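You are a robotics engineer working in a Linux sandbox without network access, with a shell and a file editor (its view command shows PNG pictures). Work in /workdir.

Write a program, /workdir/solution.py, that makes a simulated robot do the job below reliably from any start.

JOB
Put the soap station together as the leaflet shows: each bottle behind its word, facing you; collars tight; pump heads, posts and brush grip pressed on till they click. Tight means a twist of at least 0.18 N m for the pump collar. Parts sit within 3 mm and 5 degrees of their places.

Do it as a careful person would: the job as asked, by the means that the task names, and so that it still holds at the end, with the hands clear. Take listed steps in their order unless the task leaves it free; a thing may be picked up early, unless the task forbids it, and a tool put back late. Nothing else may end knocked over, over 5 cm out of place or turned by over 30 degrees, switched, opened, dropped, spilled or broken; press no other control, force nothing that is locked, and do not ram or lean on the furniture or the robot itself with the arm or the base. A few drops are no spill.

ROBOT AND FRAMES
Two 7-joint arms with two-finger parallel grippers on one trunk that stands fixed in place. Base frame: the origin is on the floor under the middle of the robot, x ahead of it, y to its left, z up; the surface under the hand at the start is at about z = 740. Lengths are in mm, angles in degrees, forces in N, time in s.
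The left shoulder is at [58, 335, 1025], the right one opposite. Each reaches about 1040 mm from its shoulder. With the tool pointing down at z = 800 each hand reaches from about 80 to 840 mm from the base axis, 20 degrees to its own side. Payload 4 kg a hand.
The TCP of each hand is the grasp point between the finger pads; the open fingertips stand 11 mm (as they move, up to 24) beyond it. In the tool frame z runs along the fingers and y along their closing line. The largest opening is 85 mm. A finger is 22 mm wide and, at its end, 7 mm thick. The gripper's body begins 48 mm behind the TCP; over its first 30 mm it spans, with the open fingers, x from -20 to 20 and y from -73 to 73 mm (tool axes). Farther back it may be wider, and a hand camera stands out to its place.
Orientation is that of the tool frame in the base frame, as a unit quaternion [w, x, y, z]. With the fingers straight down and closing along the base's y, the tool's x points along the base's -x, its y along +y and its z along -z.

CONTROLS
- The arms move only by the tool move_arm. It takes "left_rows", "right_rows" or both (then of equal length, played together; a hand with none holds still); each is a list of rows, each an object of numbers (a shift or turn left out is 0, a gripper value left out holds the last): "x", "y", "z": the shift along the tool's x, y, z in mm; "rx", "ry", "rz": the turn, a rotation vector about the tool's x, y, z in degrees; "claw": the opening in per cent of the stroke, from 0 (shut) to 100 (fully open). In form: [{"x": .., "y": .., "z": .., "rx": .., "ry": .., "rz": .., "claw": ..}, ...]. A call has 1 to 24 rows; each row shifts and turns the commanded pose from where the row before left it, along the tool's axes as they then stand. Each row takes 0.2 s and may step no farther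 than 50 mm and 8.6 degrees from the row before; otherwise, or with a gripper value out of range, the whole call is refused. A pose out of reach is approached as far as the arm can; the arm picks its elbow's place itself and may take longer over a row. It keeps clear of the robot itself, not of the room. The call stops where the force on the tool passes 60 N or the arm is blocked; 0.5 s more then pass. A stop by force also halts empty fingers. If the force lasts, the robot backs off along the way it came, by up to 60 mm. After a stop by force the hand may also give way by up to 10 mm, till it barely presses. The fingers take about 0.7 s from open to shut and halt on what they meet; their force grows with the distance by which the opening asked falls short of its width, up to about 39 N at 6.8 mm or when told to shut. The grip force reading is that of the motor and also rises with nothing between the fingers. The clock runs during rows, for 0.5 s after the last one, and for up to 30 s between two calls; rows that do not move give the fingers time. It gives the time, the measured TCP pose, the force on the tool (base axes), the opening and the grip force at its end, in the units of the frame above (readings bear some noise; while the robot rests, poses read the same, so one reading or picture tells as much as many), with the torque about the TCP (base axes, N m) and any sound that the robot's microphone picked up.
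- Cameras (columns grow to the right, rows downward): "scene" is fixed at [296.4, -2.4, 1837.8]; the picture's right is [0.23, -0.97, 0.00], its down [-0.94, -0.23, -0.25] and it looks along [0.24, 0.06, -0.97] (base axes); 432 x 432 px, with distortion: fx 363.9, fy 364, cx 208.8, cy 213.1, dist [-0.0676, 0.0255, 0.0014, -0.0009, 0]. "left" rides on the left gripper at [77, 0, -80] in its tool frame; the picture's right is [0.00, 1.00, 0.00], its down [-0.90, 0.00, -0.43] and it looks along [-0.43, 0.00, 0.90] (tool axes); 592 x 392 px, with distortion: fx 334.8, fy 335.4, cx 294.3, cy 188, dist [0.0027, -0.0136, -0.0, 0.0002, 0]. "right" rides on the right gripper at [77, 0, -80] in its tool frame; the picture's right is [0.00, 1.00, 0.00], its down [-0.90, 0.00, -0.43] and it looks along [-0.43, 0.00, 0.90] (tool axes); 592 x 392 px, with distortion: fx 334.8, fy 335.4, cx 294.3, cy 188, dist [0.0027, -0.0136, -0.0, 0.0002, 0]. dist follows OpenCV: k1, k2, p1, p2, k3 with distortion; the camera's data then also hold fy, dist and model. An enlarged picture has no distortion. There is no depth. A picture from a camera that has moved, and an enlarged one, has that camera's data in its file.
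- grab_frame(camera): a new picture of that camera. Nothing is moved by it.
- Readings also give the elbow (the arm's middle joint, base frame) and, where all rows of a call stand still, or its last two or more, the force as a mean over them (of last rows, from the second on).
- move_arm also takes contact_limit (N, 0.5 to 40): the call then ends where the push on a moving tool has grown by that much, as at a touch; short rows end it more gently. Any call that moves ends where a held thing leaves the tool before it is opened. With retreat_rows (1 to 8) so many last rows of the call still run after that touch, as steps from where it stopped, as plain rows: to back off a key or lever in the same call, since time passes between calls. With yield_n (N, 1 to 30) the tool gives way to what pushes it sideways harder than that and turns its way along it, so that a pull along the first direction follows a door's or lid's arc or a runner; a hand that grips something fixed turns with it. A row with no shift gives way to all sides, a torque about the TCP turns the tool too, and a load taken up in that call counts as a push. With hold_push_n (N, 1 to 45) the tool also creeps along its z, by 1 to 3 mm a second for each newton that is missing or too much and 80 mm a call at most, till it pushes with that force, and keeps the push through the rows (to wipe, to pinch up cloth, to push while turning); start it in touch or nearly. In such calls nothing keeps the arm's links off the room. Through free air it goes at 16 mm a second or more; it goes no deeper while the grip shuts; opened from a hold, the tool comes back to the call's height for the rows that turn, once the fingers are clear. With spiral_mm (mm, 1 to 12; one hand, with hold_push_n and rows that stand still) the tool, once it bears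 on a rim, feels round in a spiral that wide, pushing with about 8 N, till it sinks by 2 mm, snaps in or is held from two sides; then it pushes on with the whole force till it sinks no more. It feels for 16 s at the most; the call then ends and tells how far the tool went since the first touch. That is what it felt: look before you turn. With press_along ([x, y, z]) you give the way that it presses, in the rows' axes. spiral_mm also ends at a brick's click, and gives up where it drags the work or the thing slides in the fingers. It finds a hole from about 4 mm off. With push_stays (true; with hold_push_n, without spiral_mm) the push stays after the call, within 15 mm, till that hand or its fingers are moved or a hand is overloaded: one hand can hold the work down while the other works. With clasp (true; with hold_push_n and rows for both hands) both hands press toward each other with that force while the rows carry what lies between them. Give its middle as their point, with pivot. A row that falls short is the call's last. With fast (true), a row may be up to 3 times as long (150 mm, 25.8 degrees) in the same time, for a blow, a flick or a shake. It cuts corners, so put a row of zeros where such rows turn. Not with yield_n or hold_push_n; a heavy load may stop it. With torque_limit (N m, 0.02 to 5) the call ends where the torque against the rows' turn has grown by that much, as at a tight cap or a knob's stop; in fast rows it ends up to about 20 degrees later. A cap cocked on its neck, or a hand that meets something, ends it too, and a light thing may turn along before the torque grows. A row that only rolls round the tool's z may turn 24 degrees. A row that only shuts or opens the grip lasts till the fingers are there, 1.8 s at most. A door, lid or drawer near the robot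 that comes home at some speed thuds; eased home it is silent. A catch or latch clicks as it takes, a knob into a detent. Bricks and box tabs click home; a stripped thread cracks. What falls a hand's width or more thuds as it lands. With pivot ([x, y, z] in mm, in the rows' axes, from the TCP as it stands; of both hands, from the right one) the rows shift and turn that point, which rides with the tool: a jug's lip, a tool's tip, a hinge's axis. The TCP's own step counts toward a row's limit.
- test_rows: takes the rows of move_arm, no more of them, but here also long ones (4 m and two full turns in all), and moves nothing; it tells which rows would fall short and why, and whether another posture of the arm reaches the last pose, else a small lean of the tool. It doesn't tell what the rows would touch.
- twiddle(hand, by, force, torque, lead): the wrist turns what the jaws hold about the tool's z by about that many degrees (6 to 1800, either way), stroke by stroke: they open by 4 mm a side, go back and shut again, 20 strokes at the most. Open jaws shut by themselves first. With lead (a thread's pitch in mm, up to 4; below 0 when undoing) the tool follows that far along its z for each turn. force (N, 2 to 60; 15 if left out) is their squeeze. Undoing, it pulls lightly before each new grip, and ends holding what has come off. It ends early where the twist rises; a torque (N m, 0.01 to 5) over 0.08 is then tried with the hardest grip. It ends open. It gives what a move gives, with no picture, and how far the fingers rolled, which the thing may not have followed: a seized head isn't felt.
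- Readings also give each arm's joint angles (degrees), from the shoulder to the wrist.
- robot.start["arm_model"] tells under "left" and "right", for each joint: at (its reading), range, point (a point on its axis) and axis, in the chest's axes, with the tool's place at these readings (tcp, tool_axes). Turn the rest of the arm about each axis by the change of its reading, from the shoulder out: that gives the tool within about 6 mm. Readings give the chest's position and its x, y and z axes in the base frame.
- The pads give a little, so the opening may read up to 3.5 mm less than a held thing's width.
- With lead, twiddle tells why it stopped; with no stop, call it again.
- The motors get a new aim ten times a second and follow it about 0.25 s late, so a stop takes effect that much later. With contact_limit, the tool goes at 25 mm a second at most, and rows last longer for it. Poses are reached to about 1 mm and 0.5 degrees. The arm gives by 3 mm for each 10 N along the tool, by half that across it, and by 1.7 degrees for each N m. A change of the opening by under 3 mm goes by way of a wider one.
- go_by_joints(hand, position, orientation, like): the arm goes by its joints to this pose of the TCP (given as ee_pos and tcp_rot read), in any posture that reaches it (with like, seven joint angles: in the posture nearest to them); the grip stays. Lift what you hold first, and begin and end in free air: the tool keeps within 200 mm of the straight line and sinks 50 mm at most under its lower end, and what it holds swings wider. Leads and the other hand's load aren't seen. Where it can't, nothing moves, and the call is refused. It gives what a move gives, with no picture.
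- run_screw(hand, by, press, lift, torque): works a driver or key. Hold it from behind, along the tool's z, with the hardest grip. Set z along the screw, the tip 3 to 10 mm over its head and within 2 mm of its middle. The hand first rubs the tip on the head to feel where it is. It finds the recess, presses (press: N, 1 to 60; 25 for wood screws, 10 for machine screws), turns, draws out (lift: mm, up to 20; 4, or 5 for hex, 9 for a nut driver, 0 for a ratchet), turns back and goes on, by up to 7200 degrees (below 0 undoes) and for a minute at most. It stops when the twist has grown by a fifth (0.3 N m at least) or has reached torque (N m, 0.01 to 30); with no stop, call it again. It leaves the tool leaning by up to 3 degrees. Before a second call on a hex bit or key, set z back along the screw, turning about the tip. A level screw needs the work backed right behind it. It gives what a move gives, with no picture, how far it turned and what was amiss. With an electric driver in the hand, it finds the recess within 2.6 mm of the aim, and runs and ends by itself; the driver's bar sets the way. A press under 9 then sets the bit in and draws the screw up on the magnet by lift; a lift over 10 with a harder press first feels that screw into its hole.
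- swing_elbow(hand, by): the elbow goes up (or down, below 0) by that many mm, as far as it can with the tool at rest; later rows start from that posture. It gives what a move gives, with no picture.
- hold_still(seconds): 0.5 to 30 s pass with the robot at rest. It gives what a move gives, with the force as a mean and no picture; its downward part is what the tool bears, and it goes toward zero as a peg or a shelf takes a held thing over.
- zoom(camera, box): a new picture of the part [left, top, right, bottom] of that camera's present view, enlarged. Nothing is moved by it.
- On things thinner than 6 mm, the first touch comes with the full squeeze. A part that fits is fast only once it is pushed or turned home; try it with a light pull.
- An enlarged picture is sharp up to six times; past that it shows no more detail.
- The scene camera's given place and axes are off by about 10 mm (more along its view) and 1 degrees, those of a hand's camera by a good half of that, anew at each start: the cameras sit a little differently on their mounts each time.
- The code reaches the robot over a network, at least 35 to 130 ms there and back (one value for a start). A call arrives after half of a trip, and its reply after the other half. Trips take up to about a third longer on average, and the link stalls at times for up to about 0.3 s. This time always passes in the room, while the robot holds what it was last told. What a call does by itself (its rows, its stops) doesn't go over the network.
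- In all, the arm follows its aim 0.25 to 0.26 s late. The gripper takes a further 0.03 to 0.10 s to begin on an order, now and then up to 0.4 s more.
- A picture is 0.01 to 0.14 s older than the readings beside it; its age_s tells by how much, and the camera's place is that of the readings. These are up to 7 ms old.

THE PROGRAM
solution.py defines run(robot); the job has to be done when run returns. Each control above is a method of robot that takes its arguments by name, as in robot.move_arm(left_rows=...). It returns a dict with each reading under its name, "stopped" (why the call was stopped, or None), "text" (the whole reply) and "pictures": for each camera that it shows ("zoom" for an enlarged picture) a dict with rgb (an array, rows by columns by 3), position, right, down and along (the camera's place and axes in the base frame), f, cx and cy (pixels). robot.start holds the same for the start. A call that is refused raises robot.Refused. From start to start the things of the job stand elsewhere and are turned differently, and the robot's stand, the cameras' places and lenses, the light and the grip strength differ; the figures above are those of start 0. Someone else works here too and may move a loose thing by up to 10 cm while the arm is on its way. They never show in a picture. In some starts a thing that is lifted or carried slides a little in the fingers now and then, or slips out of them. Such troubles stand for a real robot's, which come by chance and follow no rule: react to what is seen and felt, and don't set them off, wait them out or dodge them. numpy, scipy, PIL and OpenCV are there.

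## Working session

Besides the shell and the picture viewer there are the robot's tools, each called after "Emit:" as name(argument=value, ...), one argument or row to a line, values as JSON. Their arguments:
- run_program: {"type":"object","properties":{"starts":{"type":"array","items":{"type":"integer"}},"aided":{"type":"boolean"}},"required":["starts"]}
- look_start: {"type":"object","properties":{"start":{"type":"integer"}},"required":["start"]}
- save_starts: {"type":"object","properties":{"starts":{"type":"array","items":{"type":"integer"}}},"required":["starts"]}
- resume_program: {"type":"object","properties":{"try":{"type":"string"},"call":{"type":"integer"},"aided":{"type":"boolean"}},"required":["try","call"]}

Start 0 reads:
t: 0.0
left_ee_pos: [474.1, 266.0, 1010.6]
left_tcp_rot: [0.0, 0.0, 1.0, 0.0]
left_force: [0.1, 0.1, -0.3]
left_ft_torque: [-0.03, 0.0, 0.02]
left_grip_width: 85.3
left_grip_force: 0.0
left_joint angles: [-19.1, 21.5, -38.9, 91.9, 14.0, 71.6, 157.7]
left_elbow: [198.8, 388.1, 1416.9]
right_ee_pos: [510.0, -187.6, 1012.2]
right_tcp_rot: [0.0, 0.0, 1.0, 0.0]
right_force: [0.7, -1.0, -0.5]
right_ft_torque: [0.02, 0.0, 0.02]
right_grip_width: 85.1
right_grip_force: 0.2
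right_joint angles: [-12.5, 32.1, -50.3, 81.2, 24.7, 78.1, 141.4]
right_elbow: [271.8, -386.0, 1381.5]
chest position: [-0.1, 0.1, 1024.7]
chest axes: [[1.0, 0.0, 0.0], [0.0, 1.0, 0.0], [0.0, 0.0, 1.0]]
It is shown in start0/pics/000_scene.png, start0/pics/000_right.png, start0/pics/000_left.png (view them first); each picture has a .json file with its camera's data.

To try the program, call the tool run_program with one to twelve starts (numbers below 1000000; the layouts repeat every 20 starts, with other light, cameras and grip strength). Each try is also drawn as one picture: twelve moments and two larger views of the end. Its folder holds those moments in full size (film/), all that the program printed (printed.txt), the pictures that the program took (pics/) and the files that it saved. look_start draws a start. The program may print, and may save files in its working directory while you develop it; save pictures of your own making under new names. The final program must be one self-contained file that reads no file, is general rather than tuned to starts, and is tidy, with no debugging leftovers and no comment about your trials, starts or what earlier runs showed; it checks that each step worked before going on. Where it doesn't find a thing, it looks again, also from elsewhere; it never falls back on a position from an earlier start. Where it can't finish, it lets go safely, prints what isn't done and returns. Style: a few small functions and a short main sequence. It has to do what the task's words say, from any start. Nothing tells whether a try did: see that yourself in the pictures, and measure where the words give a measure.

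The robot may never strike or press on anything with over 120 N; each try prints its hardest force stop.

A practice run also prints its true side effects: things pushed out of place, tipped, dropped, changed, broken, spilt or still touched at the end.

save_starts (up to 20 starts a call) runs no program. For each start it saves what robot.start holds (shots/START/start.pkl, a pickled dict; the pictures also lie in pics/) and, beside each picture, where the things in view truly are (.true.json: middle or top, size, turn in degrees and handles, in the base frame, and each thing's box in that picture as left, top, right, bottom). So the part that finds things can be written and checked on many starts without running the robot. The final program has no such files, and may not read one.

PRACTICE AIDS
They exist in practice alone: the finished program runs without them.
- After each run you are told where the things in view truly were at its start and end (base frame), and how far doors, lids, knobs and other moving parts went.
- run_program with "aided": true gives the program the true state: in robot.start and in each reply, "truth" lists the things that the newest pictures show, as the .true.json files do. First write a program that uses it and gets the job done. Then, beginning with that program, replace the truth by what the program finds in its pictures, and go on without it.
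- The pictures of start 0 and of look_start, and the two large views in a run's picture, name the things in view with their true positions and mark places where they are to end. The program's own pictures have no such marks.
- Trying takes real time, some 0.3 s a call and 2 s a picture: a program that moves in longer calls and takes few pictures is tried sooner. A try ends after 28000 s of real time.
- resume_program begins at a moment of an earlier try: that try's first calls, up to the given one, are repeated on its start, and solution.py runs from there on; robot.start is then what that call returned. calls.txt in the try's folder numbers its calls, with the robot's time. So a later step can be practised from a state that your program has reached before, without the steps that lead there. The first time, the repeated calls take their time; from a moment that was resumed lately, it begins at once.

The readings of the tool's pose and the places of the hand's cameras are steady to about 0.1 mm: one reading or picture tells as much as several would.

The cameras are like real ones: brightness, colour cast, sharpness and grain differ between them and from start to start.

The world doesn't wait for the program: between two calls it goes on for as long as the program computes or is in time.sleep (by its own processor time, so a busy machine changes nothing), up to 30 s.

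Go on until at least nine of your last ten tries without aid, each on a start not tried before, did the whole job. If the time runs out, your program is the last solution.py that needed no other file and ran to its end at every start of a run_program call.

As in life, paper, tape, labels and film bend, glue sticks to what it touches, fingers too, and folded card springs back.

```bash
cd /workdir; ls -laR . | head -50; cat start0/pics/*.json; nproc; free -g; python3 -c "import cv2, scipy, numpy; print(cv2.__version__, scipy.__version__, numpy.__version__)"
```

```text
.:
total 16
drwxr-xr-x  4 agent agent 4096 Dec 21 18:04 .
drwxr-xr-x 22 root  root  4096 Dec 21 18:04 ..
drwxr-xr-x  2 agent agent 4096 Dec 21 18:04 pics
drwxr-xr-x  3 agent agent 4096 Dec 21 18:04 start0

./pics:
total 8
drwxr-xr-x 2 agent agent 4096 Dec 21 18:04 .
drwxr-xr-x 4 agent agent 4096 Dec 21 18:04 ..

./start0:
total 12
drwxr-xr-x 3 agent agent 4096 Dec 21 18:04 .
drwxr-xr-x 4 agent agent 4096 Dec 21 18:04 ..
drwxr-xr-x 2 agent agent 4096 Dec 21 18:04 pics

./start0/pics:
total 824
drwxr-xr-x 2 agent agent   4096 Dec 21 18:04 .
drwxr-xr-x 3 agent agent   4096 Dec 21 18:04 ..
-rw-r--r-- 1 agent agent    270 Jan  1  1970 000_left.json
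-rw-r--r-- 1 agent agent 278518 Jan  1  1970 000_left.png
-rw-r--r-- 1 agent agent    268 Jan  1  1970 000_right.json
-rw-r--r-- 1 agent agent 276253 Jan  1  1970 000_right.png
-rw-r--r-- 1 agent agent    274 Jan  1  1970 000_scene.json
-rw-r--r-- 1 agent agent 265950 Jan  1  1970 000_scene.png
{"position": [397.1, 265.0, 1091.1], "right": [0.001, 1.0, -0.0001], "down": [0.9034, -0.0009, 0.4287], "along": [0.4287, -0.0006, -0.9034], "f": 334.8, "cx": 294.3, "cy": 188.0, "fy": 335.4, "dist": [0.0027, -0.0136, -0.0, 0.0002, 0], "model": "radial", "age_s": 0.032}{"position": [433.7, -187.1, 1092.7], "right": [0.0015, 1.0, -0.0], "down": [0.9032, -0.0013, 0.4292], "along": [0.4292, -0.0007, -0.9032], "f": 334.8, "cx": 294.3, "cy": 188.0, "fy": 335.4, "dist": [0.0027, -0.0136, -0.0, 0.0002, 0], "model": "radial", "age_s": 0.04}{"position": [296.4, -2.4, 1837.8], "right": [0.2337, -0.9723, 0.0], "down": [-0.9418, -0.2264, -0.2487], "along": [0.2418, 0.0581, -0.9686], "f": 363.9, "cx": 208.8, "cy": 213.1, "fy": 364.0, "dist": [-0.0676, 0.0255, 0.0014, -0.0009, 0], "model": "radial", "age_s": 0.064}2
               total        used        free      shared  buff/cache   available
Mem:               3           0           3           0           0           3
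Swap:              0           0           0
4.12.0 1.16.1 2.3.5
```

View /workdir/start0/pics/000_scene.png

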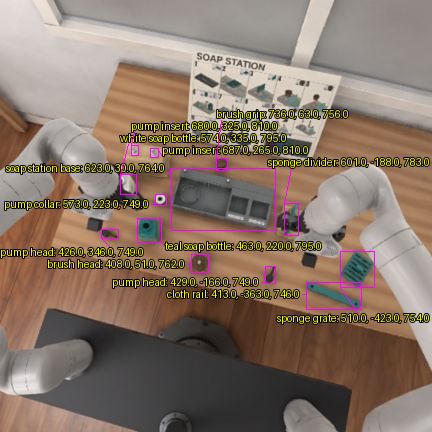

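View /workdir/start0/pics/000_right.png

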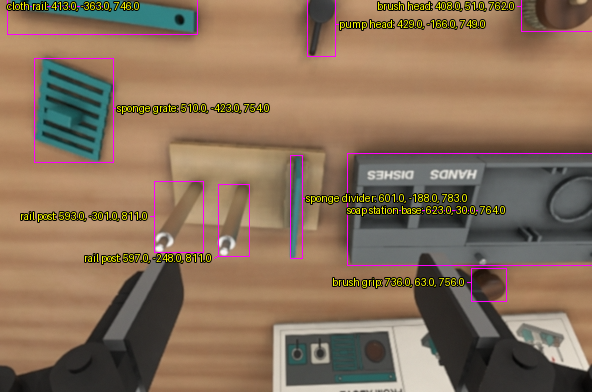

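View /workdir/start0/pics/000_left.png

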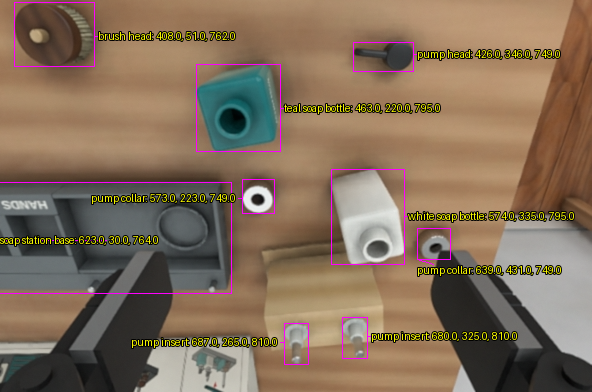

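Emit:
save_starts(
  starts=[0,1,2,3,4,5,6,7,8,9,10,11,12,13,14,15,16,17,18,19],
)

```text
shots/0: start.pkl, pics/000_scene.true.json, pics/000_right.true.json, pics/000_left.true.json
shots/1: start.pkl, pics/000_scene.true.json, pics/000_right.true.json, pics/000_left.true.json
shots/2: start.pkl, pics/000_scene.true.json, pics/000_right.true.json, pics/000_left.true.json
shots/3: start.pkl, pics/000_scene.true.json, pics/000_right.true.json, pics/000_left.true.json
shots/4: start.pkl, pics/000_scene.true.json, pics/000_right.true.json, pics/000_left.true.json
shots/5: start.pkl, pics/000_scene.true.json, pics/000_right.true.json, pics/000_left.true.json
shots/6: start.pkl, pics/000_scene.true.json, pics/000_right.true.json, pics/000_left.true.json
shots/7: start.pkl, pics/000_scene.true.json, pics/000_right.true.json, pics/000_left.true.json
shots/8: start.pkl, pics/000_scene.true.json, pics/000_right.true.json, pics/000_left.true.json
shots/9: start.pkl, pics/000_scene.true.json, pics/000_right.true.json, pics/000_left.true.json
shots/10: start.pkl, pics/000_scene.true.json, pics/000_right.true.json, pics/000_left.true.json
shots/11: start.pkl, pics/000_scene.true.json, pics/000_right.true.json, pics/000_left.true.json
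shots/12: start.pkl, pics/000_scene.true.json, pics/000_right.true.json, pics/000_left.true.json
shots/13: start.pkl, pics/000_scene.true.json, pics/000_right.true.json, pics/000_left.true.json
shots/14: start.pkl, pics/000_scene.true.json, pics/000_right.true.json, pics/000_left.true.json
shots/15: start.pkl, pics/000_scene.true.json, pics/000_right.true.json, pics/000_left.true.json
shots/16: start.pkl, pics/000_scene.true.json, pics/000_right.true.json, pics/000_left.true.json
shots/17: start.pkl, pics/000_scene.true.json, pics/000_right.true.json, pics/000_left.true.json
shots/18: start.pkl, pics/000_scene.true.json, pics/000_right.true.json, pics/000_left.true.json
shots/19: start.pkl, pics/000_scene.true.json, pics/000_right.true.json, pics/000_left.true.json
```

```bash
cd /workdir; cat > solution.py <<'E'
import numpy as np
from PIL import Image
def run(robot):
    print(robot.start.keys())
    print(robot.start['text'])
    print(robot.start['arm_model'])
    print(robot.start.get('truth'))
    for i,b in enumerate([[180,40,350,210],[185,45,265,125],[260,55,340,135],[185,90,265,170],[255,110,335,190],[160,150,290,280]]):
        r=robot.zoom(camera='scene',box=b)
        print(r['text'])
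        p=r['pictures']['zoom']
        print({k:v for k,v in p.items() if k!='rgb'},p['rgb'].shape)
E
```

```text
(no output)
```

Emit:
run_program(
  starts=[0],
  aided=true,
)

```text
start 0: the program ran to its end; ended at 1 s after 6 calls; force stops 0; side effects: none; picture: runs/002_start0/film.png
truly, at the start (base frame, mm): soap station base middle [623.0, 30.0, 764.0], turned -90.0 degrees; white soap bottle middle [574.0, 335.0, 795.0], turned 15.0 degrees; pump insert middle [680.0, 325.0, 810.0], turned 97.0 degrees; teal soap bottle middle [463.0, 220.0, 795.0], turned -170.0 degrees; pump insert middle [687.0, 265.0, 810.0], turned 97.0 degrees; sponge divider middle [601.0, -188.0, 783.0], turned -94.0 degrees; sponge grate middle [510.0, -423.0, 754.0], turned -113.0 degrees; brush head middle [408.0, 51.0, 762.0], turned 24.0 degrees; cloth rail middle [413.0, -363.0, 746.0], turned 82.0 degrees; pump collar middle [639.0, 431.0, 749.0], turned -13.0 degrees; pump head middle [429.0, -166.0, 749.0], turned 79.0 degrees; rail post middle [597.0, -248.0, 811.0], turned 86.0 degrees; pump collar middle [573.0, 223.0, 749.0], turned 167.0 degrees; pump head middle [426.0, 346.0, 749.0], turned -5.0 degrees; rail post middle [593.0, -301.0, 811.0], turned 86.0 degrees; brush grip middle [736.0, 63.0, 756.0], turned 121.0 degrees
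truly, at the end (base frame, mm): soap station base middle [623.0, 30.0, 764.0], turned -90.0 degrees; white soap bottle middle [574.0, 335.0, 795.0], turned 15.0 degrees; pump insert middle [680.0, 325.0, 810.0], turned 97.0 degrees; teal soap bottle middle [463.0, 220.0, 795.0], turned -170.0 degrees; pump insert middle [687.0, 265.0, 810.0], turned 97.0 degrees; sponge divider middle [601.0, -188.0, 783.0], turned -94.0 degrees; sponge grate middle [510.0, -423.0, 754.0], turned -113.0 degrees; brush head middle [408.0, 51.0, 762.0], turned 24.0 degrees; cloth rail middle [413.0, -363.0, 746.0], turned 82.0 degrees; pump collar middle [639.0, 431.0, 749.0], turned -13.0 degrees; pump head middle [429.0, -166.0, 749.0], turned 79.0 degrees; rail post middle [597.0, -248.0, 811.0], turned 86.0 degrees; pump collar middle [573.0, 223.0, 749.0], turned 167.0 degrees; pump head middle [426.0, 346.0, 749.0], turned -5.0 degrees; rail post middle [593.0, -301.0, 811.0], turned 86.0 degrees; brush grip middle [736.0, 63.0, 756.0], turned 121.0 degrees
 'foot_top_z': [740.0, 759.0]}, {'name': 'rail post', 'centre': [597.0, -248.0, 811.0], 'size': [15.0, 15.0, 118.0], 'yaw': 86.0, 'tilt': 0, 'foot_top_z': [752.0, 870.0]}, {'name': 'pump collar', 'centre': [573.0, 223.0, 749.0], 'size': [33.0, 33.0, 18.0], 'yaw': 167.0, 'tilt': 0, 'foot_top_z': [740.0, 758.0]}, {'name': 'pump head', 'centre': [426.0, 346.0, 749.0], 'size': [25.0, 54.0, 19.0], 'yaw': -5.0, 'tilt': 0, 'foot_top_z': [740.0, 759.0]}, {'name': 'rail post', 'centre': [593.0, -301.0, 811.0], 'size': [15.0, 15.0, 118.0], 'yaw': 86.0, 'tilt': 0, 'foot_top_z': [752.0, 870.0]}, {'name': 'brush grip', 'centre': [736.0, 63.0, 756.0], 'size': [36.0, 36.0, 32.0], 'yaw': 121.0, 'tilt': 0, 'foot_top_z': [740.0, 771.0]}]
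2.47 times; it has an f, cx and cy of its own
{'position': array([ 296.4,   -2.4, 1837.8]), 'right': array([ 0.2337, -0.9723,  0.    ]), 'down': array([-0.9418, -0.2264, -0.2487]), 'along': array([ 0.2418,  0.0581, -0.9686]), 'f': 900.5, 'cx': 72.7, 'cy': 439.6, 'age_s': 0.087} (432, 432, 3)
5.24 times; it has an f, cx and cy of its own
{'position': array([ 296.4,   -2.4, 1837.8]), 'right': array([ 0.2337, -0.9723,  0.    ]), 'down': array([-0.9418, -0.2264, -0.2487]), 'along': array([ 0.2418,  0.0581, -0.9686]), 'f': 1905.4, 'cx': 129.1, 'cy': 895.4, 'age_s': 0.064} (432, 432, 3)
5.19 times; it has an f, cx and cy of its own
{'position': array([ 296.4,   -2.4, 1837.8]), 'right': array([ 0.2337, -0.9723,  0.    ]), 'down': array([-0.9418, -0.2264, -0.2487]), 'along': array([ 0.2418,  0.0581, -0.9686]), 'f': 1889.6, 'cx': -266.2, 'cy': 839.8, 'age_s': 0.098} (432, 432, 3)
5.31 times; it has an f, cx and cy of its own
{'position': array([ 296.4,   -2.4, 1837.8]), 'right': array([ 0.2337, -0.9723,  0.    ]), 'down': array([-0.9418, -0.2264, -0.2487]), 'along': array([ 0.2418,  0.0581, -0.9686]), 'f': 1933.6, 'cx': 128.5, 'cy': 661.2, 'age_s': 0.075} (432, 432, 3)
5.28 times; it has an f, cx and cy of its own
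{'position': array([ 296.4,   -2.4, 1837.8]), 'right': array([ 0.2337, -0.9723,  0.    ]), 'down': array([-0.9418, -0.2264, -0.2487]), 'along': array([ 0.2418,  0.0581, -0.9686]), 'f': 1921.4, 'cx': -244.3, 'cy': 553.3, 'age_s': 0.099} (432, 432, 3)
3.31 times; it has an f, cx and cy of its own
{'position': array([ 296.4,   -2.4, 1837.8]), 'right': array([ 0.2337, -0.9723,  0.    ]), 'down': array([-0.9418, -0.2264, -0.2487]), 'along': array([ 0.2418,  0.0581, -0.9686]), 'f': 1203.2, 'cx': 161.7, 'cy': 209.8, 'age_s': 0.066} (432, 432, 3)
```

```bash
cd /workdir; ls -R runs | head -60; cat runs/002_start0/printed.txt | head -60; cat runs/002_start0/calls.txt; cat shots/0/pics/000_left.true.json
```

```text
runs:
002_start0

runs/002_start0:
calls.txt
film
film.png
pics
printed.txt
solution.py

runs/002_start0/film:
00_0s.png
01_0s.png
02_0s.png
03_0s.png
04_0s.png
05_0s.png
06_1s.png
07_1s.png
08_1s.png
09_1s.png
10_1s.png
11_1s.png

runs/002_start0/pics:
000_left.json
000_left.png
000_right.json
000_right.png
000_scene.json
000_scene.png
001_zoom.json
001_zoom.png
002_zoom.json
002_zoom.png
003_zoom.json
003_zoom.png
004_zoom.json
004_zoom.png
005_zoom.json
005_zoom.png
006_zoom.json
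006_zoom.png
dict_keys(['stopped', 'text', 't', 'left_ee_pos', 'left_tcp_rot', 'left_force', 'left_ft_torque', 'left_grip_width', 'left_grip_force', 'left_joint angles', 'left_elbow', 'right_ee_pos', 'right_tcp_rot', 'right_force', 'right_ft_torque', 'right_grip_width', 'right_grip_force', 'right_joint angles', 'right_elbow', 'chest position', 'chest axes', 'truth', 'pictures', 'arm_model'])
t: 0.0
left_ee_pos: [474.1, 266.0, 1010.6]
left_tcp_rot: [0.0, 0.0, 1.0, 0.0]
left_force: [0.1, 0.1, -0.3]
left_ft_torque: [-0.03, 0.0, 0.02]
left_grip_width: 85.3
left_grip_force: 0.0
left_joint angles: [-19.1, 21.5, -38.9, 91.9, 14.0, 71.6, 157.7]
left_elbow: [198.8, 388.1, 1416.9]
right_ee_pos: [510.0, -187.6, 1012.2]
right_tcp_rot: [0.0, 0.0, 1.0, 0.0]
right_force: [0.7, -1.0, -0.5]
right_ft_torque: [0.02, 0.0, 0.02]
right_grip_width: 85.1
right_grip_force: 0.2
right_joint angles: [-12.5, 32.1, -50.3, 81.2, 24.7, 78.1, 141.4]
right_elbow: [271.8, -386.0, 1381.5]
chest position: [-0.1, 0.1, 1024.7]
chest axes: [[1.0, 0.0, 0.0], [0.0, 1.0, 0.0], [0.0, 0.0, 1.0]]
{'left': {'at': [-19.06, 21.48, -38.88, 91.87, 14.02, 71.61, 157.68], 'range': [[-175.0, 175.0], [-126.0, 126.0], [-175.0, 175.0], [2.0, 145.0], [-175.0, 175.0], [-117.0, 117.0], [-175.0, 175.0]], 'point': [[60.0, 330.0, -128.4], [58.2, 335.1, 0.0], [129.0, 366.3, 195.8], [199.9, 385.5, 393.0], [381.0, 304.5, 328.7], [473.9, 266.2, 295.3], [473.9, 266.0, 127.9]], 'axis': [[0.0, 0.0, -1.0], [-0.3265, 0.9452, 0.0], [0.3461, 0.1196, 0.9305], [0.2978, 0.9266, -0.2298], [0.8779, -0.3604, -0.3153], [0.3798, 0.9251, 0.0001], [0.0001, 0.0, -1.0]], 'slides': [False, False, False, False, False, False, False], 'tcp': [473.9, 266.0, -14.2], 'tool_axes': [[-1.0, 0.0, -0.0001], [0.0, 1.0, 0.0], [0.0001, 0.0, -1.0]]}, 'right': {'at': [-12.46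, 32.12, -50.34, 81.21, 24.73, 78.08, 141.41], 'range': [[-175.0, 175.0], [-126.0, 126.0], [-175.0, 175.0], [2.0, 145.0], [-175.0, 175.0], [-117.0, 117.0], [-175.0, 175.0]], 'point': [[60.0, -330.0, -128.4], [58.8, -335.2, 0.0], [166.7, -365.6, 178.2], [272.8, -384.9, 359.0], [429.0, -252.8, 318.6], [510.0, -188.1, 296.8], [509.9, -187.9, 129.3]], 'axis': [[0.0, 0.0, 1.0], [0.2157, 0.9765, 0.0], [-0.5192, 0.1147, -0.8469], [-0.4989, 0.7639, 0.4094], [-0.7651, -0.6101, 0.206], [-0.6235, 0.7818, 0.0], [-0.0004, -0.0004, 1.0]], 'slides': [False, False, False, False, False, False, False], 'tcp': [510.0, -187.8, -12.7], 'tool_axes': [[-1.0, 0.0003, -0.0004], [0.0003, 1.0, 0.0004], [0.0004, 0.0004, -1.0]]}}
[{'name': 'soap station base', 'centre': [623.0, 30.0, 764.0], 'size': [304.0, 130.0, 48.0], 'yaw': -90.0, 'tilt': 0, 'foot_top_z': [740.0, 788.0]}, {'name': 'white soap bottle', 'centre': [574.0, 335.0, 795.0], 'size': [52.0, 52.0, 110.0], 'yaw': 15.0, 'tilt': 0, 'foot_top_z': [740.0, 850.0]}, {'name': 'pump insert', 'centre': [680.0, 325.0, 810.0], 'size': [25.0, 25.0, 120.0], 'yaw': 97.0, 'tilt': 0, 'foot_top_z': [750.0, 870.0]}, {'name': 'teal soap bottle', 'centre': [463.0, 220.0, 795.0], 'size': [52.0, 52.0, 110.0], 'yaw': -170.0, 'tilt': 0, 'foot_top_z': [740.0, 850.0]}, {'name': 'pump insert', 'centre': [687.0, 265.0, 810.0], 'size': [25.0, 25.0, 120.0], 'yaw': 97.0, 'tilt': 0, 'foot_top_z': [750.0, 870.0]}, {'name': 'sponge divider', 'centre': [601.0, -188.0, 783.0], 'size': [6.0, 92.0, 62.0], 'yaw': -94.0, 'tilt': 0, 'foot_top_z': [752.0, 814.0]}, {'name': 'sponge grate', 'centre': [510.0, -423.0, 754.0], 'size': [68.0, 90.0, 28.0], 'yaw': -113.0, 'tilt': 0, 'foot_top_z': [740.0, 768.0]}, {'name': 'brush head', 'centre': [408.0, 51.0, 762.0], 'size': [50.0, 50.0,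 44.0], 'yaw': 24.0, 'tilt': 0, 'foot_top_z': [740.0, 784.0]}, {'name': 'cloth rail', 'centre': [413.0, -363.0, 746.0], 'size': [166.0, 18.0, 12.0], 'yaw': 82.0, 'tilt': 0, 'foot_top_z': [740.0, 752.0]}, {'name': 'pump collar', 'centre': [639.0, 431.0, 749.0], 'size': [33.0, 33.0, 18.0], 'yaw': -13.0, 'tilt': 0, 'foot_top_z': [740.0, 758.0]}, {'name': 'pump head', 'centre': [429.0, -166.0, 749.0], 'size': [25.0, 54.0, 19.0], 'yaw': 79.0, 'tilt': 0, 'foot_top_z': [740.0, 759.0]}, {'name': 'rail post', 'centre': [597.0, -248.0, 811.0], 'size': [15.0, 15.0, 118.0], 'yaw': 86.0, 'tilt': 0, 'foot_top_z': [752.0, 870.0]}, {'name': 'pump collar', 'centre': [573.0, 223.0, 749.0], 'size': [33.0, 33.0, 18.0], 'yaw': 167.0, 'tilt': 0, 'foot_top_z': [740.0, 758.0]}, {'name': 'pump head', 'centre': [426.0, 346.0, 749.0], 'size': [25.0, 54.0, 19.0], 'yaw': -5.0, 'tilt': 0, 'foot_top_z': [740.0, 759.0]}, {'name': 'rail post', 'centre': [593.0, -301.0, 811.0], 'size': [15.0, 15.0, 118.0], 'yaw': 86.0, 'tilt': 0, 'foot_top_z': [752.0, 870.0]}, {'name': 'brush grip', 'centre': [736.0, 63.0, 756.0], 'size': [36.0, 36.0, 32.0], 'yaw': 121.0, 'tilt': 0, 'foot_top_z': [740.0, 771.0]}]
2.47 times; it has an f, cx and cy of its own
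{'position': array([ 296.4,   -2.4, 1837.8]), 'right': array([ 0.2337, -0.9723,  0.    ]), 'down': array([-0.9418, -0.2264, -0.2487]), 'along': array([ 0.2418,  0.0581, -0.9686]), 'f': 900.5, 'cx': 72.7, 'cy': 439.6, 'age_s': 0.087} (432, 432, 3)
5.24 times; it has an f, cx and cy of its own
{'position': array([ 296.4,   -2.4, 1837.8]), 'right': array([ 0.2337, -0.9723,  0.    ]), 'down': array([-0.9418, -0.2264, -0.2487]), 'along': array([ 0.2418,  0.0581, -0.9686]), 'f': 1905.4, 'cx': 129.1, 'cy': 895.4, 'age_s': 0.064} (432, 432, 3)
5.19 times; it has an f, cx and cy of its own
{'position': array([ 296.4,   -2.4, 1837.8]), 'right': array([ 0.2337, -0.9723,  0.    ]), 'down': array([-0.9418, -0.2264, -0.2487]), 'along': array([ 0.2418,  0.0581, -0.9686]), 'f': 1889.6, 'cx': -266.2, 'cy': 839.8, 'age_s': 0.098} (432, 432, 3)
5.31 times; it has an f, cx and cy of its own
{'position': array([ 296.4,   -2.4, 1837.8]), 'right': array([ 0.2337, -0.9723,  0.    ]), 'down': array([-0.9418, -0.2264, -0.2487]), 'along': array([ 0.2418,  0.0581, -0.9686]), 'f': 1933.6, 'cx': 128.5, 'cy': 661.2, 'age_s': 0.075} (432, 432, 3)
5.28 times; it has an f, cx and cy of its own
{'position': array([ 296.4,   -2.4, 1837.8]), 'right': array([ 0.2337, -0.9723,  0.    ]), 'down': array([-0.9418, -0.2264, -0.2487]), 'along': array([ 0.2418,  0.0581, -0.9686]), 'f': 1921.4, 'cx': -244.3, 'cy': 553.3, 'age_s': 0.099} (432, 432, 3)
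3.31 times; it has an f, cx and cy of its own
{'position': array([ 296.4,   -2.4, 1837.8]), 'right': array([ 0.2337, -0.9723,  0.    ]), 'down': array([-0.9418, -0.2264, -0.2487]), 'along': array([ 0.2418,  0.0581, -0.9686]), 'f': 1203.2, 'cx': 161.7, 'cy': 209.8, 'age_s': 0.066} (432, 432, 3)
1 0.1 s zoom
2 0.2 s zoom
3 0.3 s zoom
4 0.4 s zoom
5 0.5 s zoom
6 0.6 s zoom
{"time_s": 0.0, "things": [{"name": "soap station base", "centre": [623.0, 30.0, 764.0], "size": [304.0, 130.0, 48.0], "yaw": -90.0, "tilt": 0, "foot_top_z": [740.0, 788.0], "box": [-18, 182, 231, 293]}, {"name": "white soap bottle", "centre": [574.0, 335.0, 795.0], "size": [52.0, 52.0, 110.0], "yaw": 15.0, "tilt": 0, "foot_top_z": [740.0, 850.0], "box": [331, 169, 404, 264]}, {"name": "pump insert", "centre": [680.0, 325.0, 810.0], "size": [25.0, 25.0, 120.0], "yaw": 97.0, "tilt": 0, "foot_top_z": [750.0, 870.0], "box": [342, 317, 367, 358]}, {"name": "teal soap bottle", "centre": [463.0, 220.0, 795.0], "size": [52.0, 52.0, 110.0], "yaw": -170.0, "tilt": 0, "foot_top_z": [740.0, 850.0], "box": [196, 64, 280, 151]}, {"name": "pump insert", "centre": [687.0, 265.0, 810.0], "size": [25.0, 25.0, 120.0], "yaw": 97.0, "tilt": 0, "foot_top_z": [750.0, 870.0], "box": [284, 323, 308, 364]}, {"name": "sponge divider", "centre": [601.0, -188.0, 783.0], "size": [6.0, 92.0, 62.0], "yaw": -94.0, "tilt": 0, "foot_top_z": [752.0, 814.0]}, {"name": "sponge grate", "centre": [510.0, -423.0, 754.0], "size": [68.0, 90.0, 28.0], "yaw": -113.0, "tilt": 0, "foot_top_z": [740.0, 768.0]}, {"name": "brush head", "centre": [408.0, 51.0, 762.0], "size": [50.0, 50.0, 44.0], "yaw": 24.0, "tilt": 0, "foot_top_z": [740.0, 784.0], "box": [14, 2, 94, 66]}, {"name": "cloth rail", "centre": [413.0, -363.0, 746.0], "size": [166.0, 18.0, 12.0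], "yaw": 82.0, "tilt": 0, "foot_top_z": [740.0, 752.0]}, {"name": "pump collar", "centre": [639.0, 431.0, 749.0], "size": [33.0, 33.0, 18.0], "yaw": -13.0, "tilt": 0, "foot_top_z": [740.0, 758.0], "box": [417, 228, 450, 259]}, {"name": "pump head", "centre": [429.0, -166.0, 749.0], "size": [25.0, 54.0, 19.0], "yaw": 79.0, "tilt": 0, "foot_top_z": [740.0, 759.0]}, {"name": "rail post", "centre": [597.0, -248.0, 811.0], "size": [15.0, 15.0, 118.0], "yaw": 86.0, "tilt": 0, "foot_top_z": [752.0, 870.0]}, {"name": "pump collar", "centre": [573.0, 223.0, 749.0], "size": [33.0, 33.0, 18.0], "yaw": 167.0, "tilt": 0, "foot_top_z": [740.0, 758.0], "box": [242, 179, 274, 213]}, {"name": "pump head", "centre": [426.0, 346.0, 749.0], "size": [25.0, 54.0, 19.0], "yaw": -5.0, "tilt": 0, "foot_top_z": [740.0, 759.0], "box": [353, 42, 413, 71]}, {"name": "rail post", "centre": [593.0, -301.0, 811.0], "size": [15.0, 15.0, 118.0], "yaw": 86.0, "tilt": 0, "foot_top_z": [752.0, 870.0]}, {"name": "brush grip", "centre": [736.0, 63.0, 756.0], "size": [36.0, 36.0, 32.0], "yaw": 121.0, "tilt": 0, "foot_top_z": [740.0, 771.0]}]}
```

View /workdir/runs/002_start0/pics/001_zoom.png

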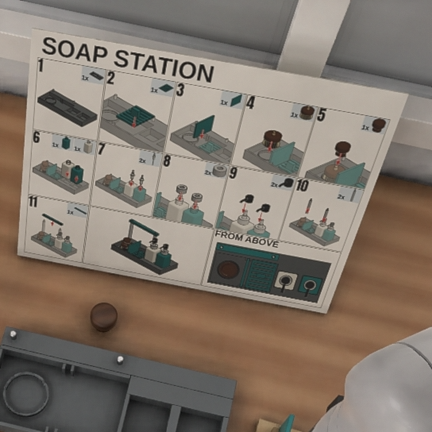

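View /workdir/runs/002_start0/film.png

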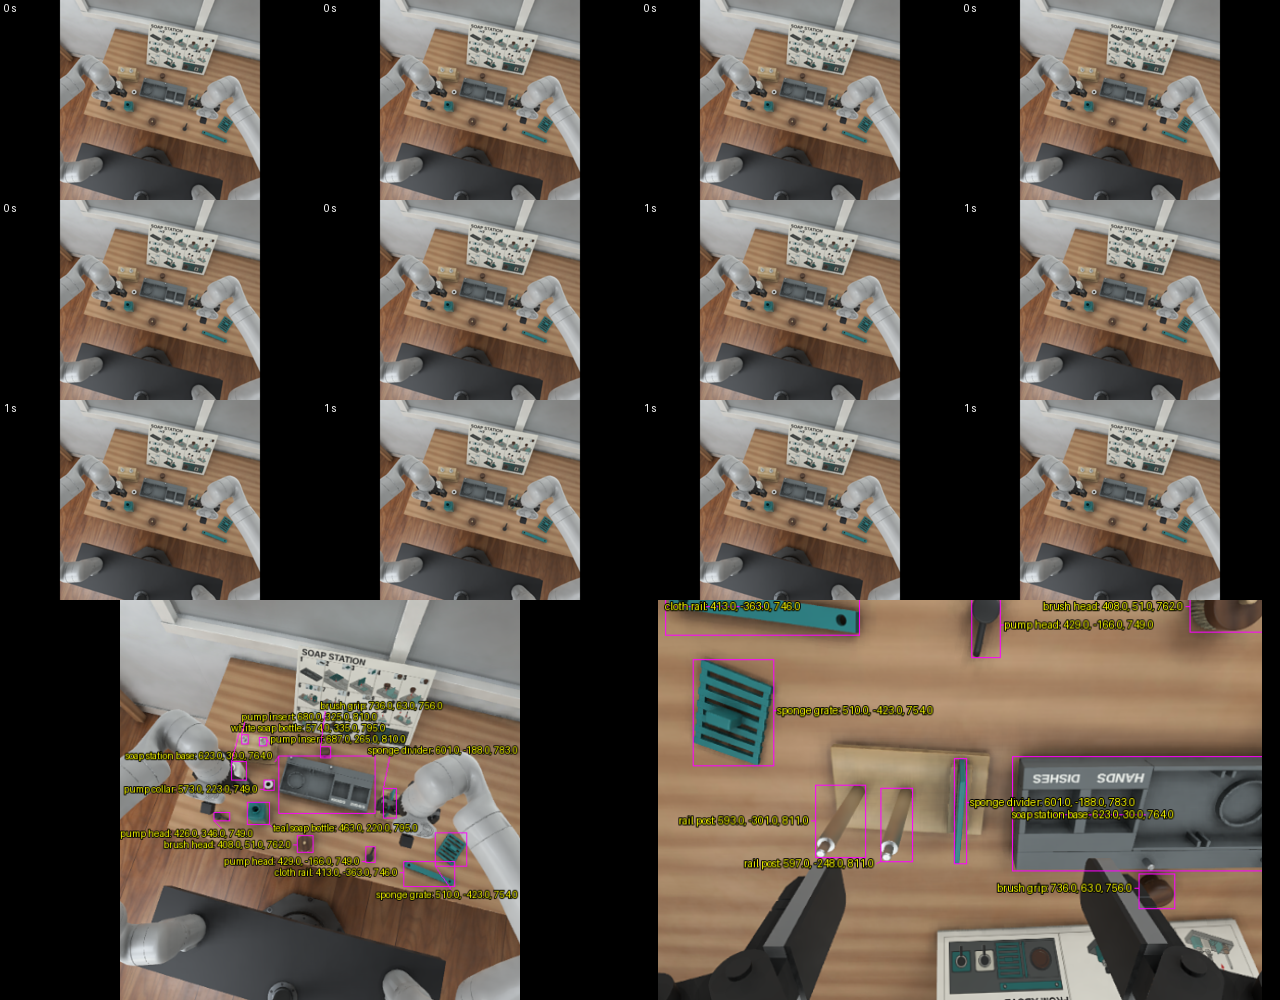

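```bash
cd /workdir; cat > mont.py <<'E'
import sys
from PIL import Image, ImageDraw
def mont(files,out,cols=2,scale=1.0,label=True):
    ims=[Image.open(f).convert('RGB') for f in files]
    ims=[i.resize((int(i.width*scale),int(i.height*scale)),Image.LANCZOS) for i in ims]
    w=max(i.width for i in ims);h=max(i.height for i in ims)
    rows=(len(ims)+cols-1)//cols
    M=Image.new('RGB',(w*cols,h*rows))
    for k,i in enumerate(ims):
        if label: ImageDraw.Draw(i).text((2,2),files[k][-28:],fill=(255,255,0))
        M.paste(i,((k%cols)*w,(k//cols)*h))
    M.save(out)
if __name__=='__main__':
    mont(sys.argv[4:],sys.argv[1],int(sys.argv[2]),float(sys.argv[3]))
E
python3 mont.py /tmp/m.png 2 1.6 runs/002_start0/pics/00[2-5]_zoom.png
```

```text
(no output)
```

View /tmp/m.png

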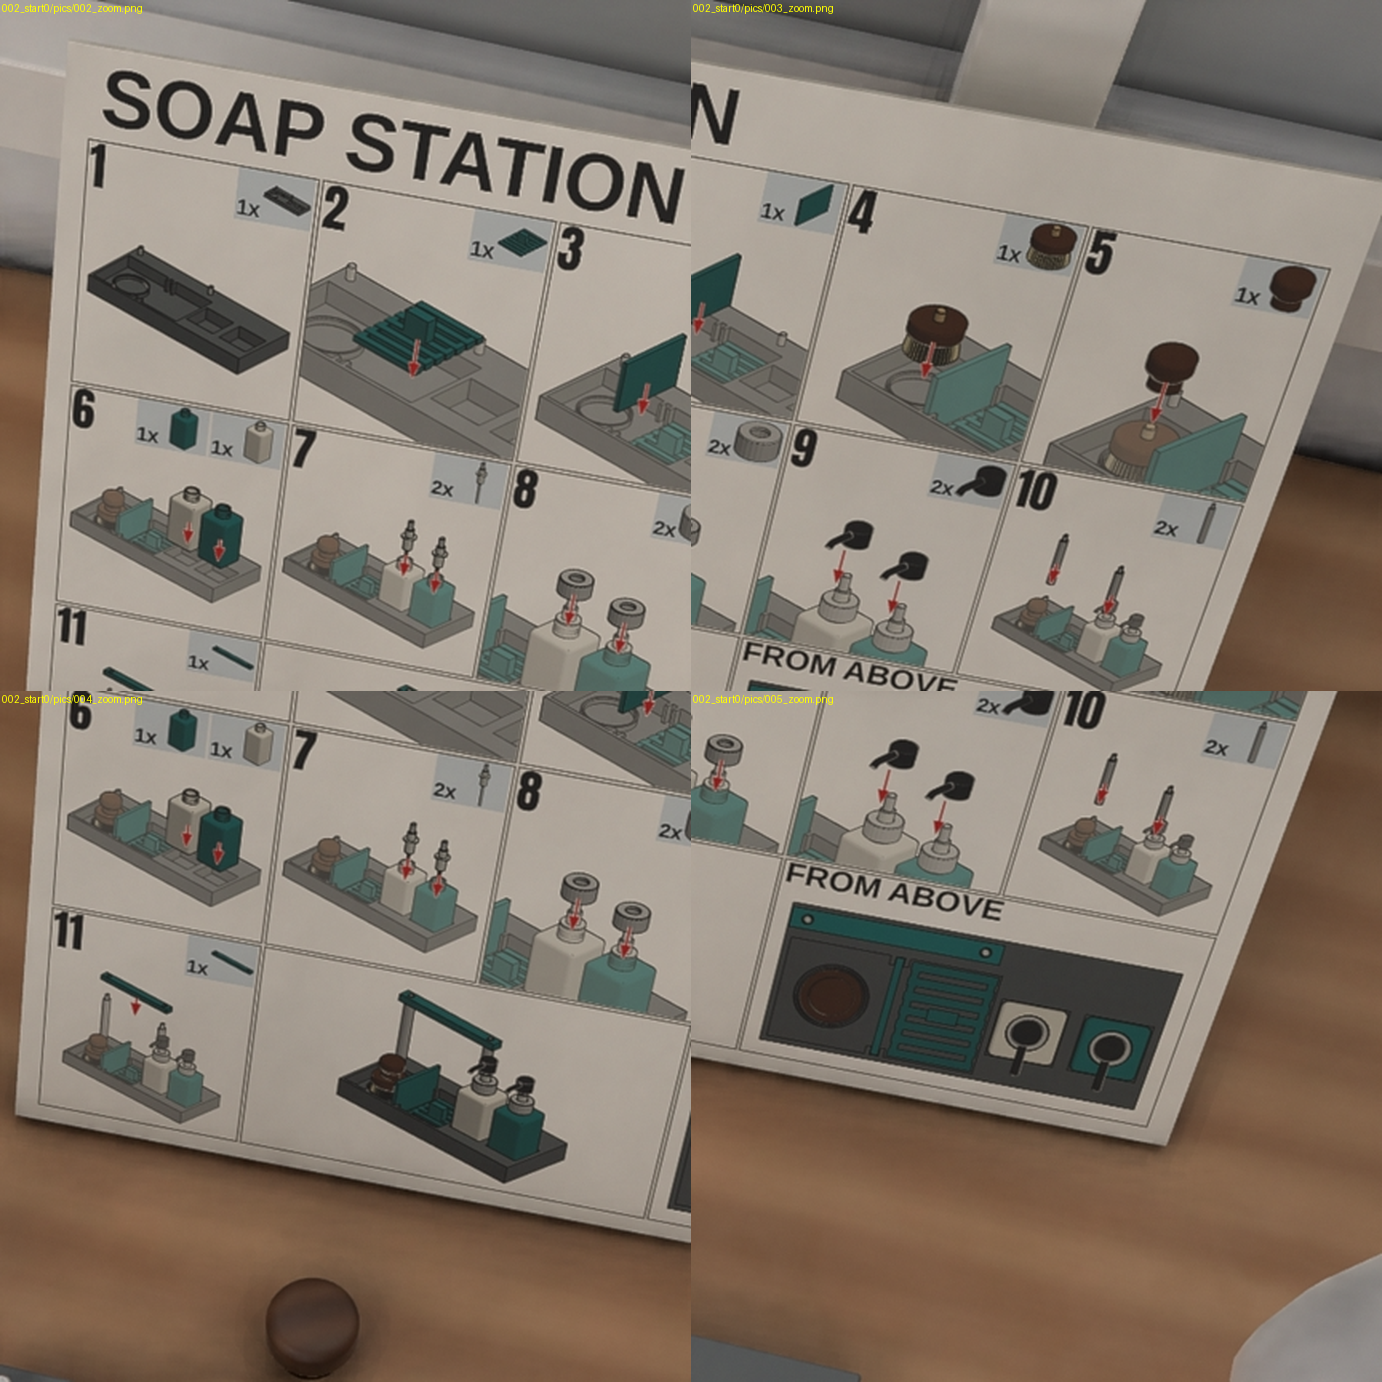

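```bash
cd /workdir; python3 mont.py /tmp/m.png 4 1.0 shots/{0,1,2,3,4,5,6,7,8,9,10,11}/pics/000_scene.png; python3 mont.py /tmp/m2.png 4 1.0 shots/{12,13,14,15,16,17,18,19}/pics/000_scene.png; python3 - <<'E'
import json,pickle
for s in range(20):
    T={}
    L=[]
    for c in ['scene','left','right']:
        for t in json.load(open(f'shots/{s}/pics/000_{c}.true.json'))['things']:
            k=(t['name'],tuple(t['centre']))
            if k not in T: T[k]=t
    st=pickle.load(open(f'shots/{s}/start.pkl','rb'))
    print(s,len(T),st['left_ee_pos'],st['right_ee_pos'],st['chest position'], st['pictures']['scene']['position'])
    print('   ','; '.join(f"{k[0].replace('soap ','').replace('pump ','').replace('sponge ','')} {int(k[1][0])},{int(k[1][1])},{int(k[1][2])} y{int(t['yaw'])}"+(f" TILT{t['tilt']}" if t['tilt'] else '') for k,t in sorted(T.items())))
E
```

```text
0 16 [474.1, 266.0, 1010.6] [510.0, -187.6, 1012.2] [-0.1, 0.1, 1024.7] [ 296.4   -2.4 1837.8]
    brush grip 736,63,756 y121; brush head 408,51,762 y24; cloth rail 413,-363,746 y82; collar 573,223,749 y167; collar 639,431,749 y-13; head 426,346,749 y-5; head 429,-166,749 y79; insert 680,325,810 y97; insert 687,265,810 y97; rail post 593,-301,811 y86; rail post 597,-248,811 y86; station base 623,30,764 y-90; divider 601,-188,783 y-94; grate 510,-423,754 y-113; teal bottle 463,220,795 y-170; white bottle 574,335,795 y15
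1 16 [504.2, 202.6, 1002.9] [517.3, -167.1, 1013.2] [-0.1, -0.1, 1024.7] [ 184.9  149.2 1864.1]
    brush grip 583,-388,756 y50; brush head 322,6,762 y82; cloth rail 384,-98,746 y161; collar 325,322,749 y-130; collar 691,216,749 y149; head 439,97,749 y133; head 443,177,749 y10; insert 563,307,810 y90; insert 563,367,810 y90; rail post 491,-308,811 y81; rail post 500,-255,811 y81; station base 554,12,764 y-93; divider 510,-196,783 y-99; grate 463,-458,754 y-154; teal bottle 452,297,795 y45; white bottle 353,459,795 y-76
2 16 [375.9, 11.7, 1029.0] [475.0, -476.9, 1079.2] [0.1, -0.0, 1024.9] [  90.  -504.5 2113.1]
    brush grip 330,-386,756 y-69; brush head 371,-262,762 y97; cloth rail 371,-20,746 y-60; collar 278,-26,749 y-6; collar 288,-170,749 y148; head 334,101,749 y-68; head 417,170,749 y-6; insert 616,309,810 y125; insert 651,260,810 y125; rail post 471,-353,811 y74; rail post 485,-302,811 y74; station base 523,-20,764 y-90; divider 502,-244,783 y-106; grate 474,-460,754 y106; teal bottle 336,176,795 y-35; white bottle 512,372,795 y-108
3 16 [419.4, 345.7, 1067.5] [374.9, -32.9, 1022.4] [0.0, -0.1, 1024.9] [  98.3 -160.1 2147.4]
    brush grip 388,177,756 y-166; brush head 404,57,762 y-113; cloth rail 355,-183,746 y-107; collar 381,-16,749 y129; collar 551,414,749 y73; head 339,366,749 y160; head 376,465,749 y-2; insert 643,384,810 y88; insert 646,444,810 y88; rail post 515,-221,811 y88; rail post 517,-168,811 y88; station base 549,114,764 y79; divider 519,-108,783 y-92; grate 391,-361,754 y156; teal bottle 523,336,795 y-93; white bottle 441,507,795 y-60
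4 16 [538.2, 74.3, 1057.2] [439.4, -319.6, 1044.1] [0.0, 0.1, 1024.7] [ 144.8  -58.1 1904.6]
    brush grip 378,-350,756 y74; brush head 364,-226,762 y153; cloth rail 308,-383,746 y-85; collar 310,352,749 y42; collar 314,10,749 y49; head 362,-72,749 y-95; head 389,37,749 y61; insert 518,148,810 y88; insert 521,208,810 y88; rail post 607,-361,811 y97; rail post 613,-414,811 y97; station base 532,-63,764 y91; divider 599,-302,783 y-83; grate 544,-569,754 y120; teal bottle 418,156,795 y-10; white bottle 446,358,795 y-51
5 16 [520.9, 155.3, 1034.0] [506.8, -196.0, 993.9] [-0.0, 0.1, 1024.9] [  48.6  -41.8 2125.1]
    brush grip 468,-131,756 y172; brush head 500,-455,762 y99; cloth rail 422,-273,746 y167; collar 482,90,749 y-73; collar 646,348,749 y-152; head 344,199,749 y90; head 357,64,749 y174; insert 596,237,810 y109; insert 615,181,810 y109; rail post 604,-310,811 y91; rail post 605,-363,811 y91; station base 598,-48,764 y-93; divider 603,-250,783 y-89; grate 379,-464,754 y-42; teal bottle 437,224,795 y82; white bottle 386,325,795 y-65
6 16 [498.8, 216.1, 1037.8] [508.6, -191.6, 1035.8] [-0.0, -0.1, 1024.8] [ 315.3   49.9 1827.8]
    brush grip 740,98,756 y-80; brush head 509,-217,762 y-124; cloth rail 446,14,746 y46; collar 408,148,749 y131; collar 466,172,749 y-99; head 487,351,749 y-97; head 737,-25,749 y-178; insert 664,331,810 y105; insert 680,273,810 y105; rail post 691,-268,811 y102; rail post 701,-320,811 y102; station base 618,54,764 y-88; divider 678,-209,783 y-78; grate 485,-381,754 y135; teal bottle 550,279,795 y-48; white bottle 443,435,795 y-173
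7 16 [537.8, 76.8, 1005.1] [511.7, -362.5, 1022.2] [-0.1, 0.1, 1024.9] [ 288.8  -64.8 1789. ]
    brush grip 352,-400,756 y67; brush head 418,-277,762 y-80; cloth rail 394,-136,746 y123; collar 433,84,749 y-167; collar 491,-241,749 y13; head 341,123,749 y-12; head 394,289,749 y117; insert 602,216,810 y85; insert 607,276,810 y85; rail post 616,-405,811 y83; rail post 623,-352,811 y83; station base 613,0,764 y-92; divider 630,-293,783 y-97; grate 484,-427,754 y165; teal bottle 459,181,795 y37; white bottle 474,321,795 y24
8 16 [513.8, 361.0, 1036.7] [512.8, -179.6, 1010.2] [0.2, -0.1, 1025.0] [ 115.  -130.5 1806.1]
    brush grip 342,-135,756 y-15; brush head 394,-69,762 y179; cloth rail 281,-175,746 y85; collar 308,-35,749 y-177; collar 332,293,749 y37; head 398,316,749 y139; head 474,350,749 y133; insert 565,461,810 y98; insert 573,402,810 y98; rail post 555,-172,811 y77; rail post 567,-120,811 y77; station base 555,153,764 y-92; divider 580,-62,783 y-103; grate 339,-339,754 y-77; teal bottle 386,393,795 y-96; white bottle 405,545,795 y-125
9 16 [451.7, 86.6, 1077.5] [402.7, -221.5, 1095.7] [-0.1, -0.1, 1024.8] [ 308.7  746.3 1355.5]
    brush grip 393,-263,756 y154; brush head 505,-152,762 y120; cloth rail 297,-286,746 y-74; collar 286,-54,749 y4; collar 418,261,749 y-74; head 297,156,749 y-133; head 388,-155,749 y-163; insert 609,129,810 y89; insert 610,189,810 y89; rail post 501,-430,811 y80; rail post 510,-378,811 y80; station base 475,-22,764 y178; divider 521,-319,783 y-100; grate 367,-437,754 y121; teal bottle 498,115,795 y41; white bottle 323,366,795 y-178
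10 16 [502.9, 205.8, 1016.5] [493.6, -227.4, 999.9] [-0.1, 0.0, 1024.9] [ 169.7  -22.3 1828.7]
    brush grip 378,-151,756 y-3; brush head 644,-417,762 y89; cloth rail 392,-280,746 y39; collar 413,-61,749 y145; collar 740,323,749 y134; head 289,85,749 y-58; head 399,71,749 y112; insert 555,270,810 y90; insert 555,330,810 y90; rail post 544,-311,811 y85; rail post 549,-258,811 y85; station base 531,14,764 y-86; divider 554,-198,783 y-95; grate 381,-445,754 y71; teal bottle 377,224,795 y-138; white bottle 440,348,795 y42
11 16 [486.2, 242.7, 1014.4] [437.8, -141.7, 1058.3] [0.0, -0.0, 1024.8] [  69.7  -20.7 1831.1]
    brush grip 311,-290,756 y117; brush head 384,-370,762 y-2; cloth rail 328,10,746 y-59; collar 341,129,749 y37; collar 358,521,749 y90; head 265,-172,749 y7; head 365,264,749 y156; insert 559,288,810 y90; insert 559,348,810 y90; rail post 604,-245,811 y92; rail post 606,-298,811 y92; station base 503,67,764 y-87; divider 602,-185,783 y-88; grate 424,-263,754 y-55; teal bottle 468,273,795 y-89; white bottle 379,400,795 y-104
12 16 [447.9, 103.3, 1084.3] [452.7, -301.0, 1091.5] [0.1, 0.0, 1024.7] [ 129.9 -122.9 1832.1]
    brush grip 702,-367,756 y167; brush head 353,-427,762 y154; cloth rail 417,-60,746 y-80; collar 349,-124,749 y-159; collar 485,296,749 y105; head 285,-17,749 y48; head 338,-329,749 y-40; insert 571,201,810 y74; insert 587,258,810 y74; rail post 511,-358,811 y94; rail post 515,-411,811 y94; station base 548,-39,764 y-94; divider 507,-299,783 y-86; grate 470,-582,754 y-49; teal bottle 467,221,795 y74; white bottle 363,202,795 y-74
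13 16 [430.2, 162.0, 1082.2] [485.1, -245.1, 1047.7] [0.1, 0.0, 1024.7] [  95.6 -140.2 1822. ]
    brush grip 431,-166,756 y162; brush head 321,-254,762 y106; cloth rail 328,-456,746 y-108; collar 290,276,749 y174; collar 535,348,749 y-15; head 307,-158,749 y-74; head 426,-80,749 y-2; insert 582,196,810 y76; insert 596,254,810 y76; rail post 596,-372,811 y92; rail post 597,-425,811 y92; station base 562,-42,764 y93; divider 594,-313,783 y-88; grate 427,-470,754 y-179; teal bottle 381,153,795 y-54; white bottle 438,310,795 y111
14 16 [468.2, 275.5, 1078.9] [445.4, -114.2, 1074.1] [-0.1, -0.0, 1025.0] [  11.6   97.4 1843.8]
    brush grip 344,-207,756 y-83; brush head 348,-108,762 y9; cloth rail 278,-152,746 y85; collar 292,85,749 y-84; collar 419,134,749 y157; head 352,192,749 y168; head 399,335,749 y21; insert 491,435,810 y116; insert 518,381,810 y116; rail post 513,-215,811 y87; rail post 516,-162,811 y87; station base 535,113,764 y-89; divider 519,-102,783 y-93; grate 512,-349,754 y104; teal bottle 254,409,795 y146; white bottle 270,498,795 y-104
15 16 [448.1, 102.9, 1053.7] [482.0, -250.9, 1052.4] [-0.1, 0.1, 1024.8] [  85.9   63.9 1808.7]
    brush grip 442,-258,756 y89; brush head 478,-327,762 y158; cloth rail 311,-197,746 y-103; collar 338,92,749 y83; collar 598,96,749 y71; head 622,20,749 y39; head 633,-83,749 y-176; insert 560,287,810 y95; insert 565,227,810 y95; rail post 596,-363,811 y85; rail post 601,-310,811 y85; station base 458,-1,764 y-88; divider 606,-251,783 y-95; grate 385,-441,754 y58; teal bottle 449,249,795 y-170; white bottle 562,429,795 y155
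16 16 [483.4, 248.2, 1063.1] [450.0, -94.1, 1028.7] [-0.2, 0.1, 1024.7] [  70.6 -171.9 2140.7]
    brush grip 488,6,756 y-120; brush head 529,-286,762 y-180; cloth rail 419,-187,746 y-99; collar 440,243,749 y101; collar 463,439,749 y-107; head 395,-27,749 y11; head 491,-91,749 y36; insert 673,317,810 y90; insert 674,257,810 y90; rail post 657,-355,811 y87; rail post 660,-302,811 y87; station base 636,0,764 y91; divider 663,-242,783 y-93; grate 446,-432,754 y133; teal bottle 521,204,795 y104; white bottle 581,454,795 y-107
17 16 [486.5, 242.3, 1068.7] [523.3, -145.4, 1016.5] [-0.2, -0.1, 1024.7] [ 338.7 -320.6 1810.6]
    brush grip 414,-226,756 y-46; brush head 540,-286,762 y172; cloth rail 435,-20,746 y44; collar 410,290,749 y163; collar 520,211,749 y143; head 422,132,749 y-64; head 507,137,749 y35; insert 661,424,810 y100; insert 671,365,810 y100; rail post 642,-263,811 y87; rail post 645,-210,811 y87; station base 658,68,764 y-86; divider 648,-150,783 y-93; grate 618,-417,754 y-119; teal bottle 548,300,795 y-149; white bottle 470,413,795 y3
18 16 [526.1, 136.2, 1003.5] [474.9, -264.7, 1088.9] [0.1, 0.1, 1024.8] [ 257.8  -28.7 1839.9]
    brush grip 495,-375,756 y-170; brush head 421,-197,762 y-168; cloth rail 312,-200,746 y123; collar 339,-82,749 y52; collar 355,79,749 y109; head 334,218,749 y14; head 425,-264,749 y104; insert 519,357,810 y97; insert 526,297,810 y97; rail post 548,-283,811 y55; rail post 578,-240,811 y55; station base 472,58,764 y-92; divider 612,-191,783 y-125; grate 390,-402,754 y36; teal bottle 431,261,795 y-90; white bottle 316,440,795 y86
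19 16 [467.7, 276.6, 1095.6] [445.2, -114.7, 1056.7] [-0.2, -0.1, 1024.9] [ 435.9  -54.6 1790.3]
    brush grip 512,-347,756 y-157; brush head 573,-223,762 y169; cloth rail 410,-183,746 y90; collar 595,132,749 y152; collar 603,269,749 y161; head 512,27,749 y-41; head 596,339,749 y-61; insert 741,248,810 y89; insert 742,308,810 y89; rail post 737,-248,811 y110; rail post 755,-298,811 y110; station base 723,35,764 y90; divider 716,-192,783 y-70; grate 501,-107,754 y-170; teal bottle 513,166,795 y69; white bottle 718,431,795 y-86
```

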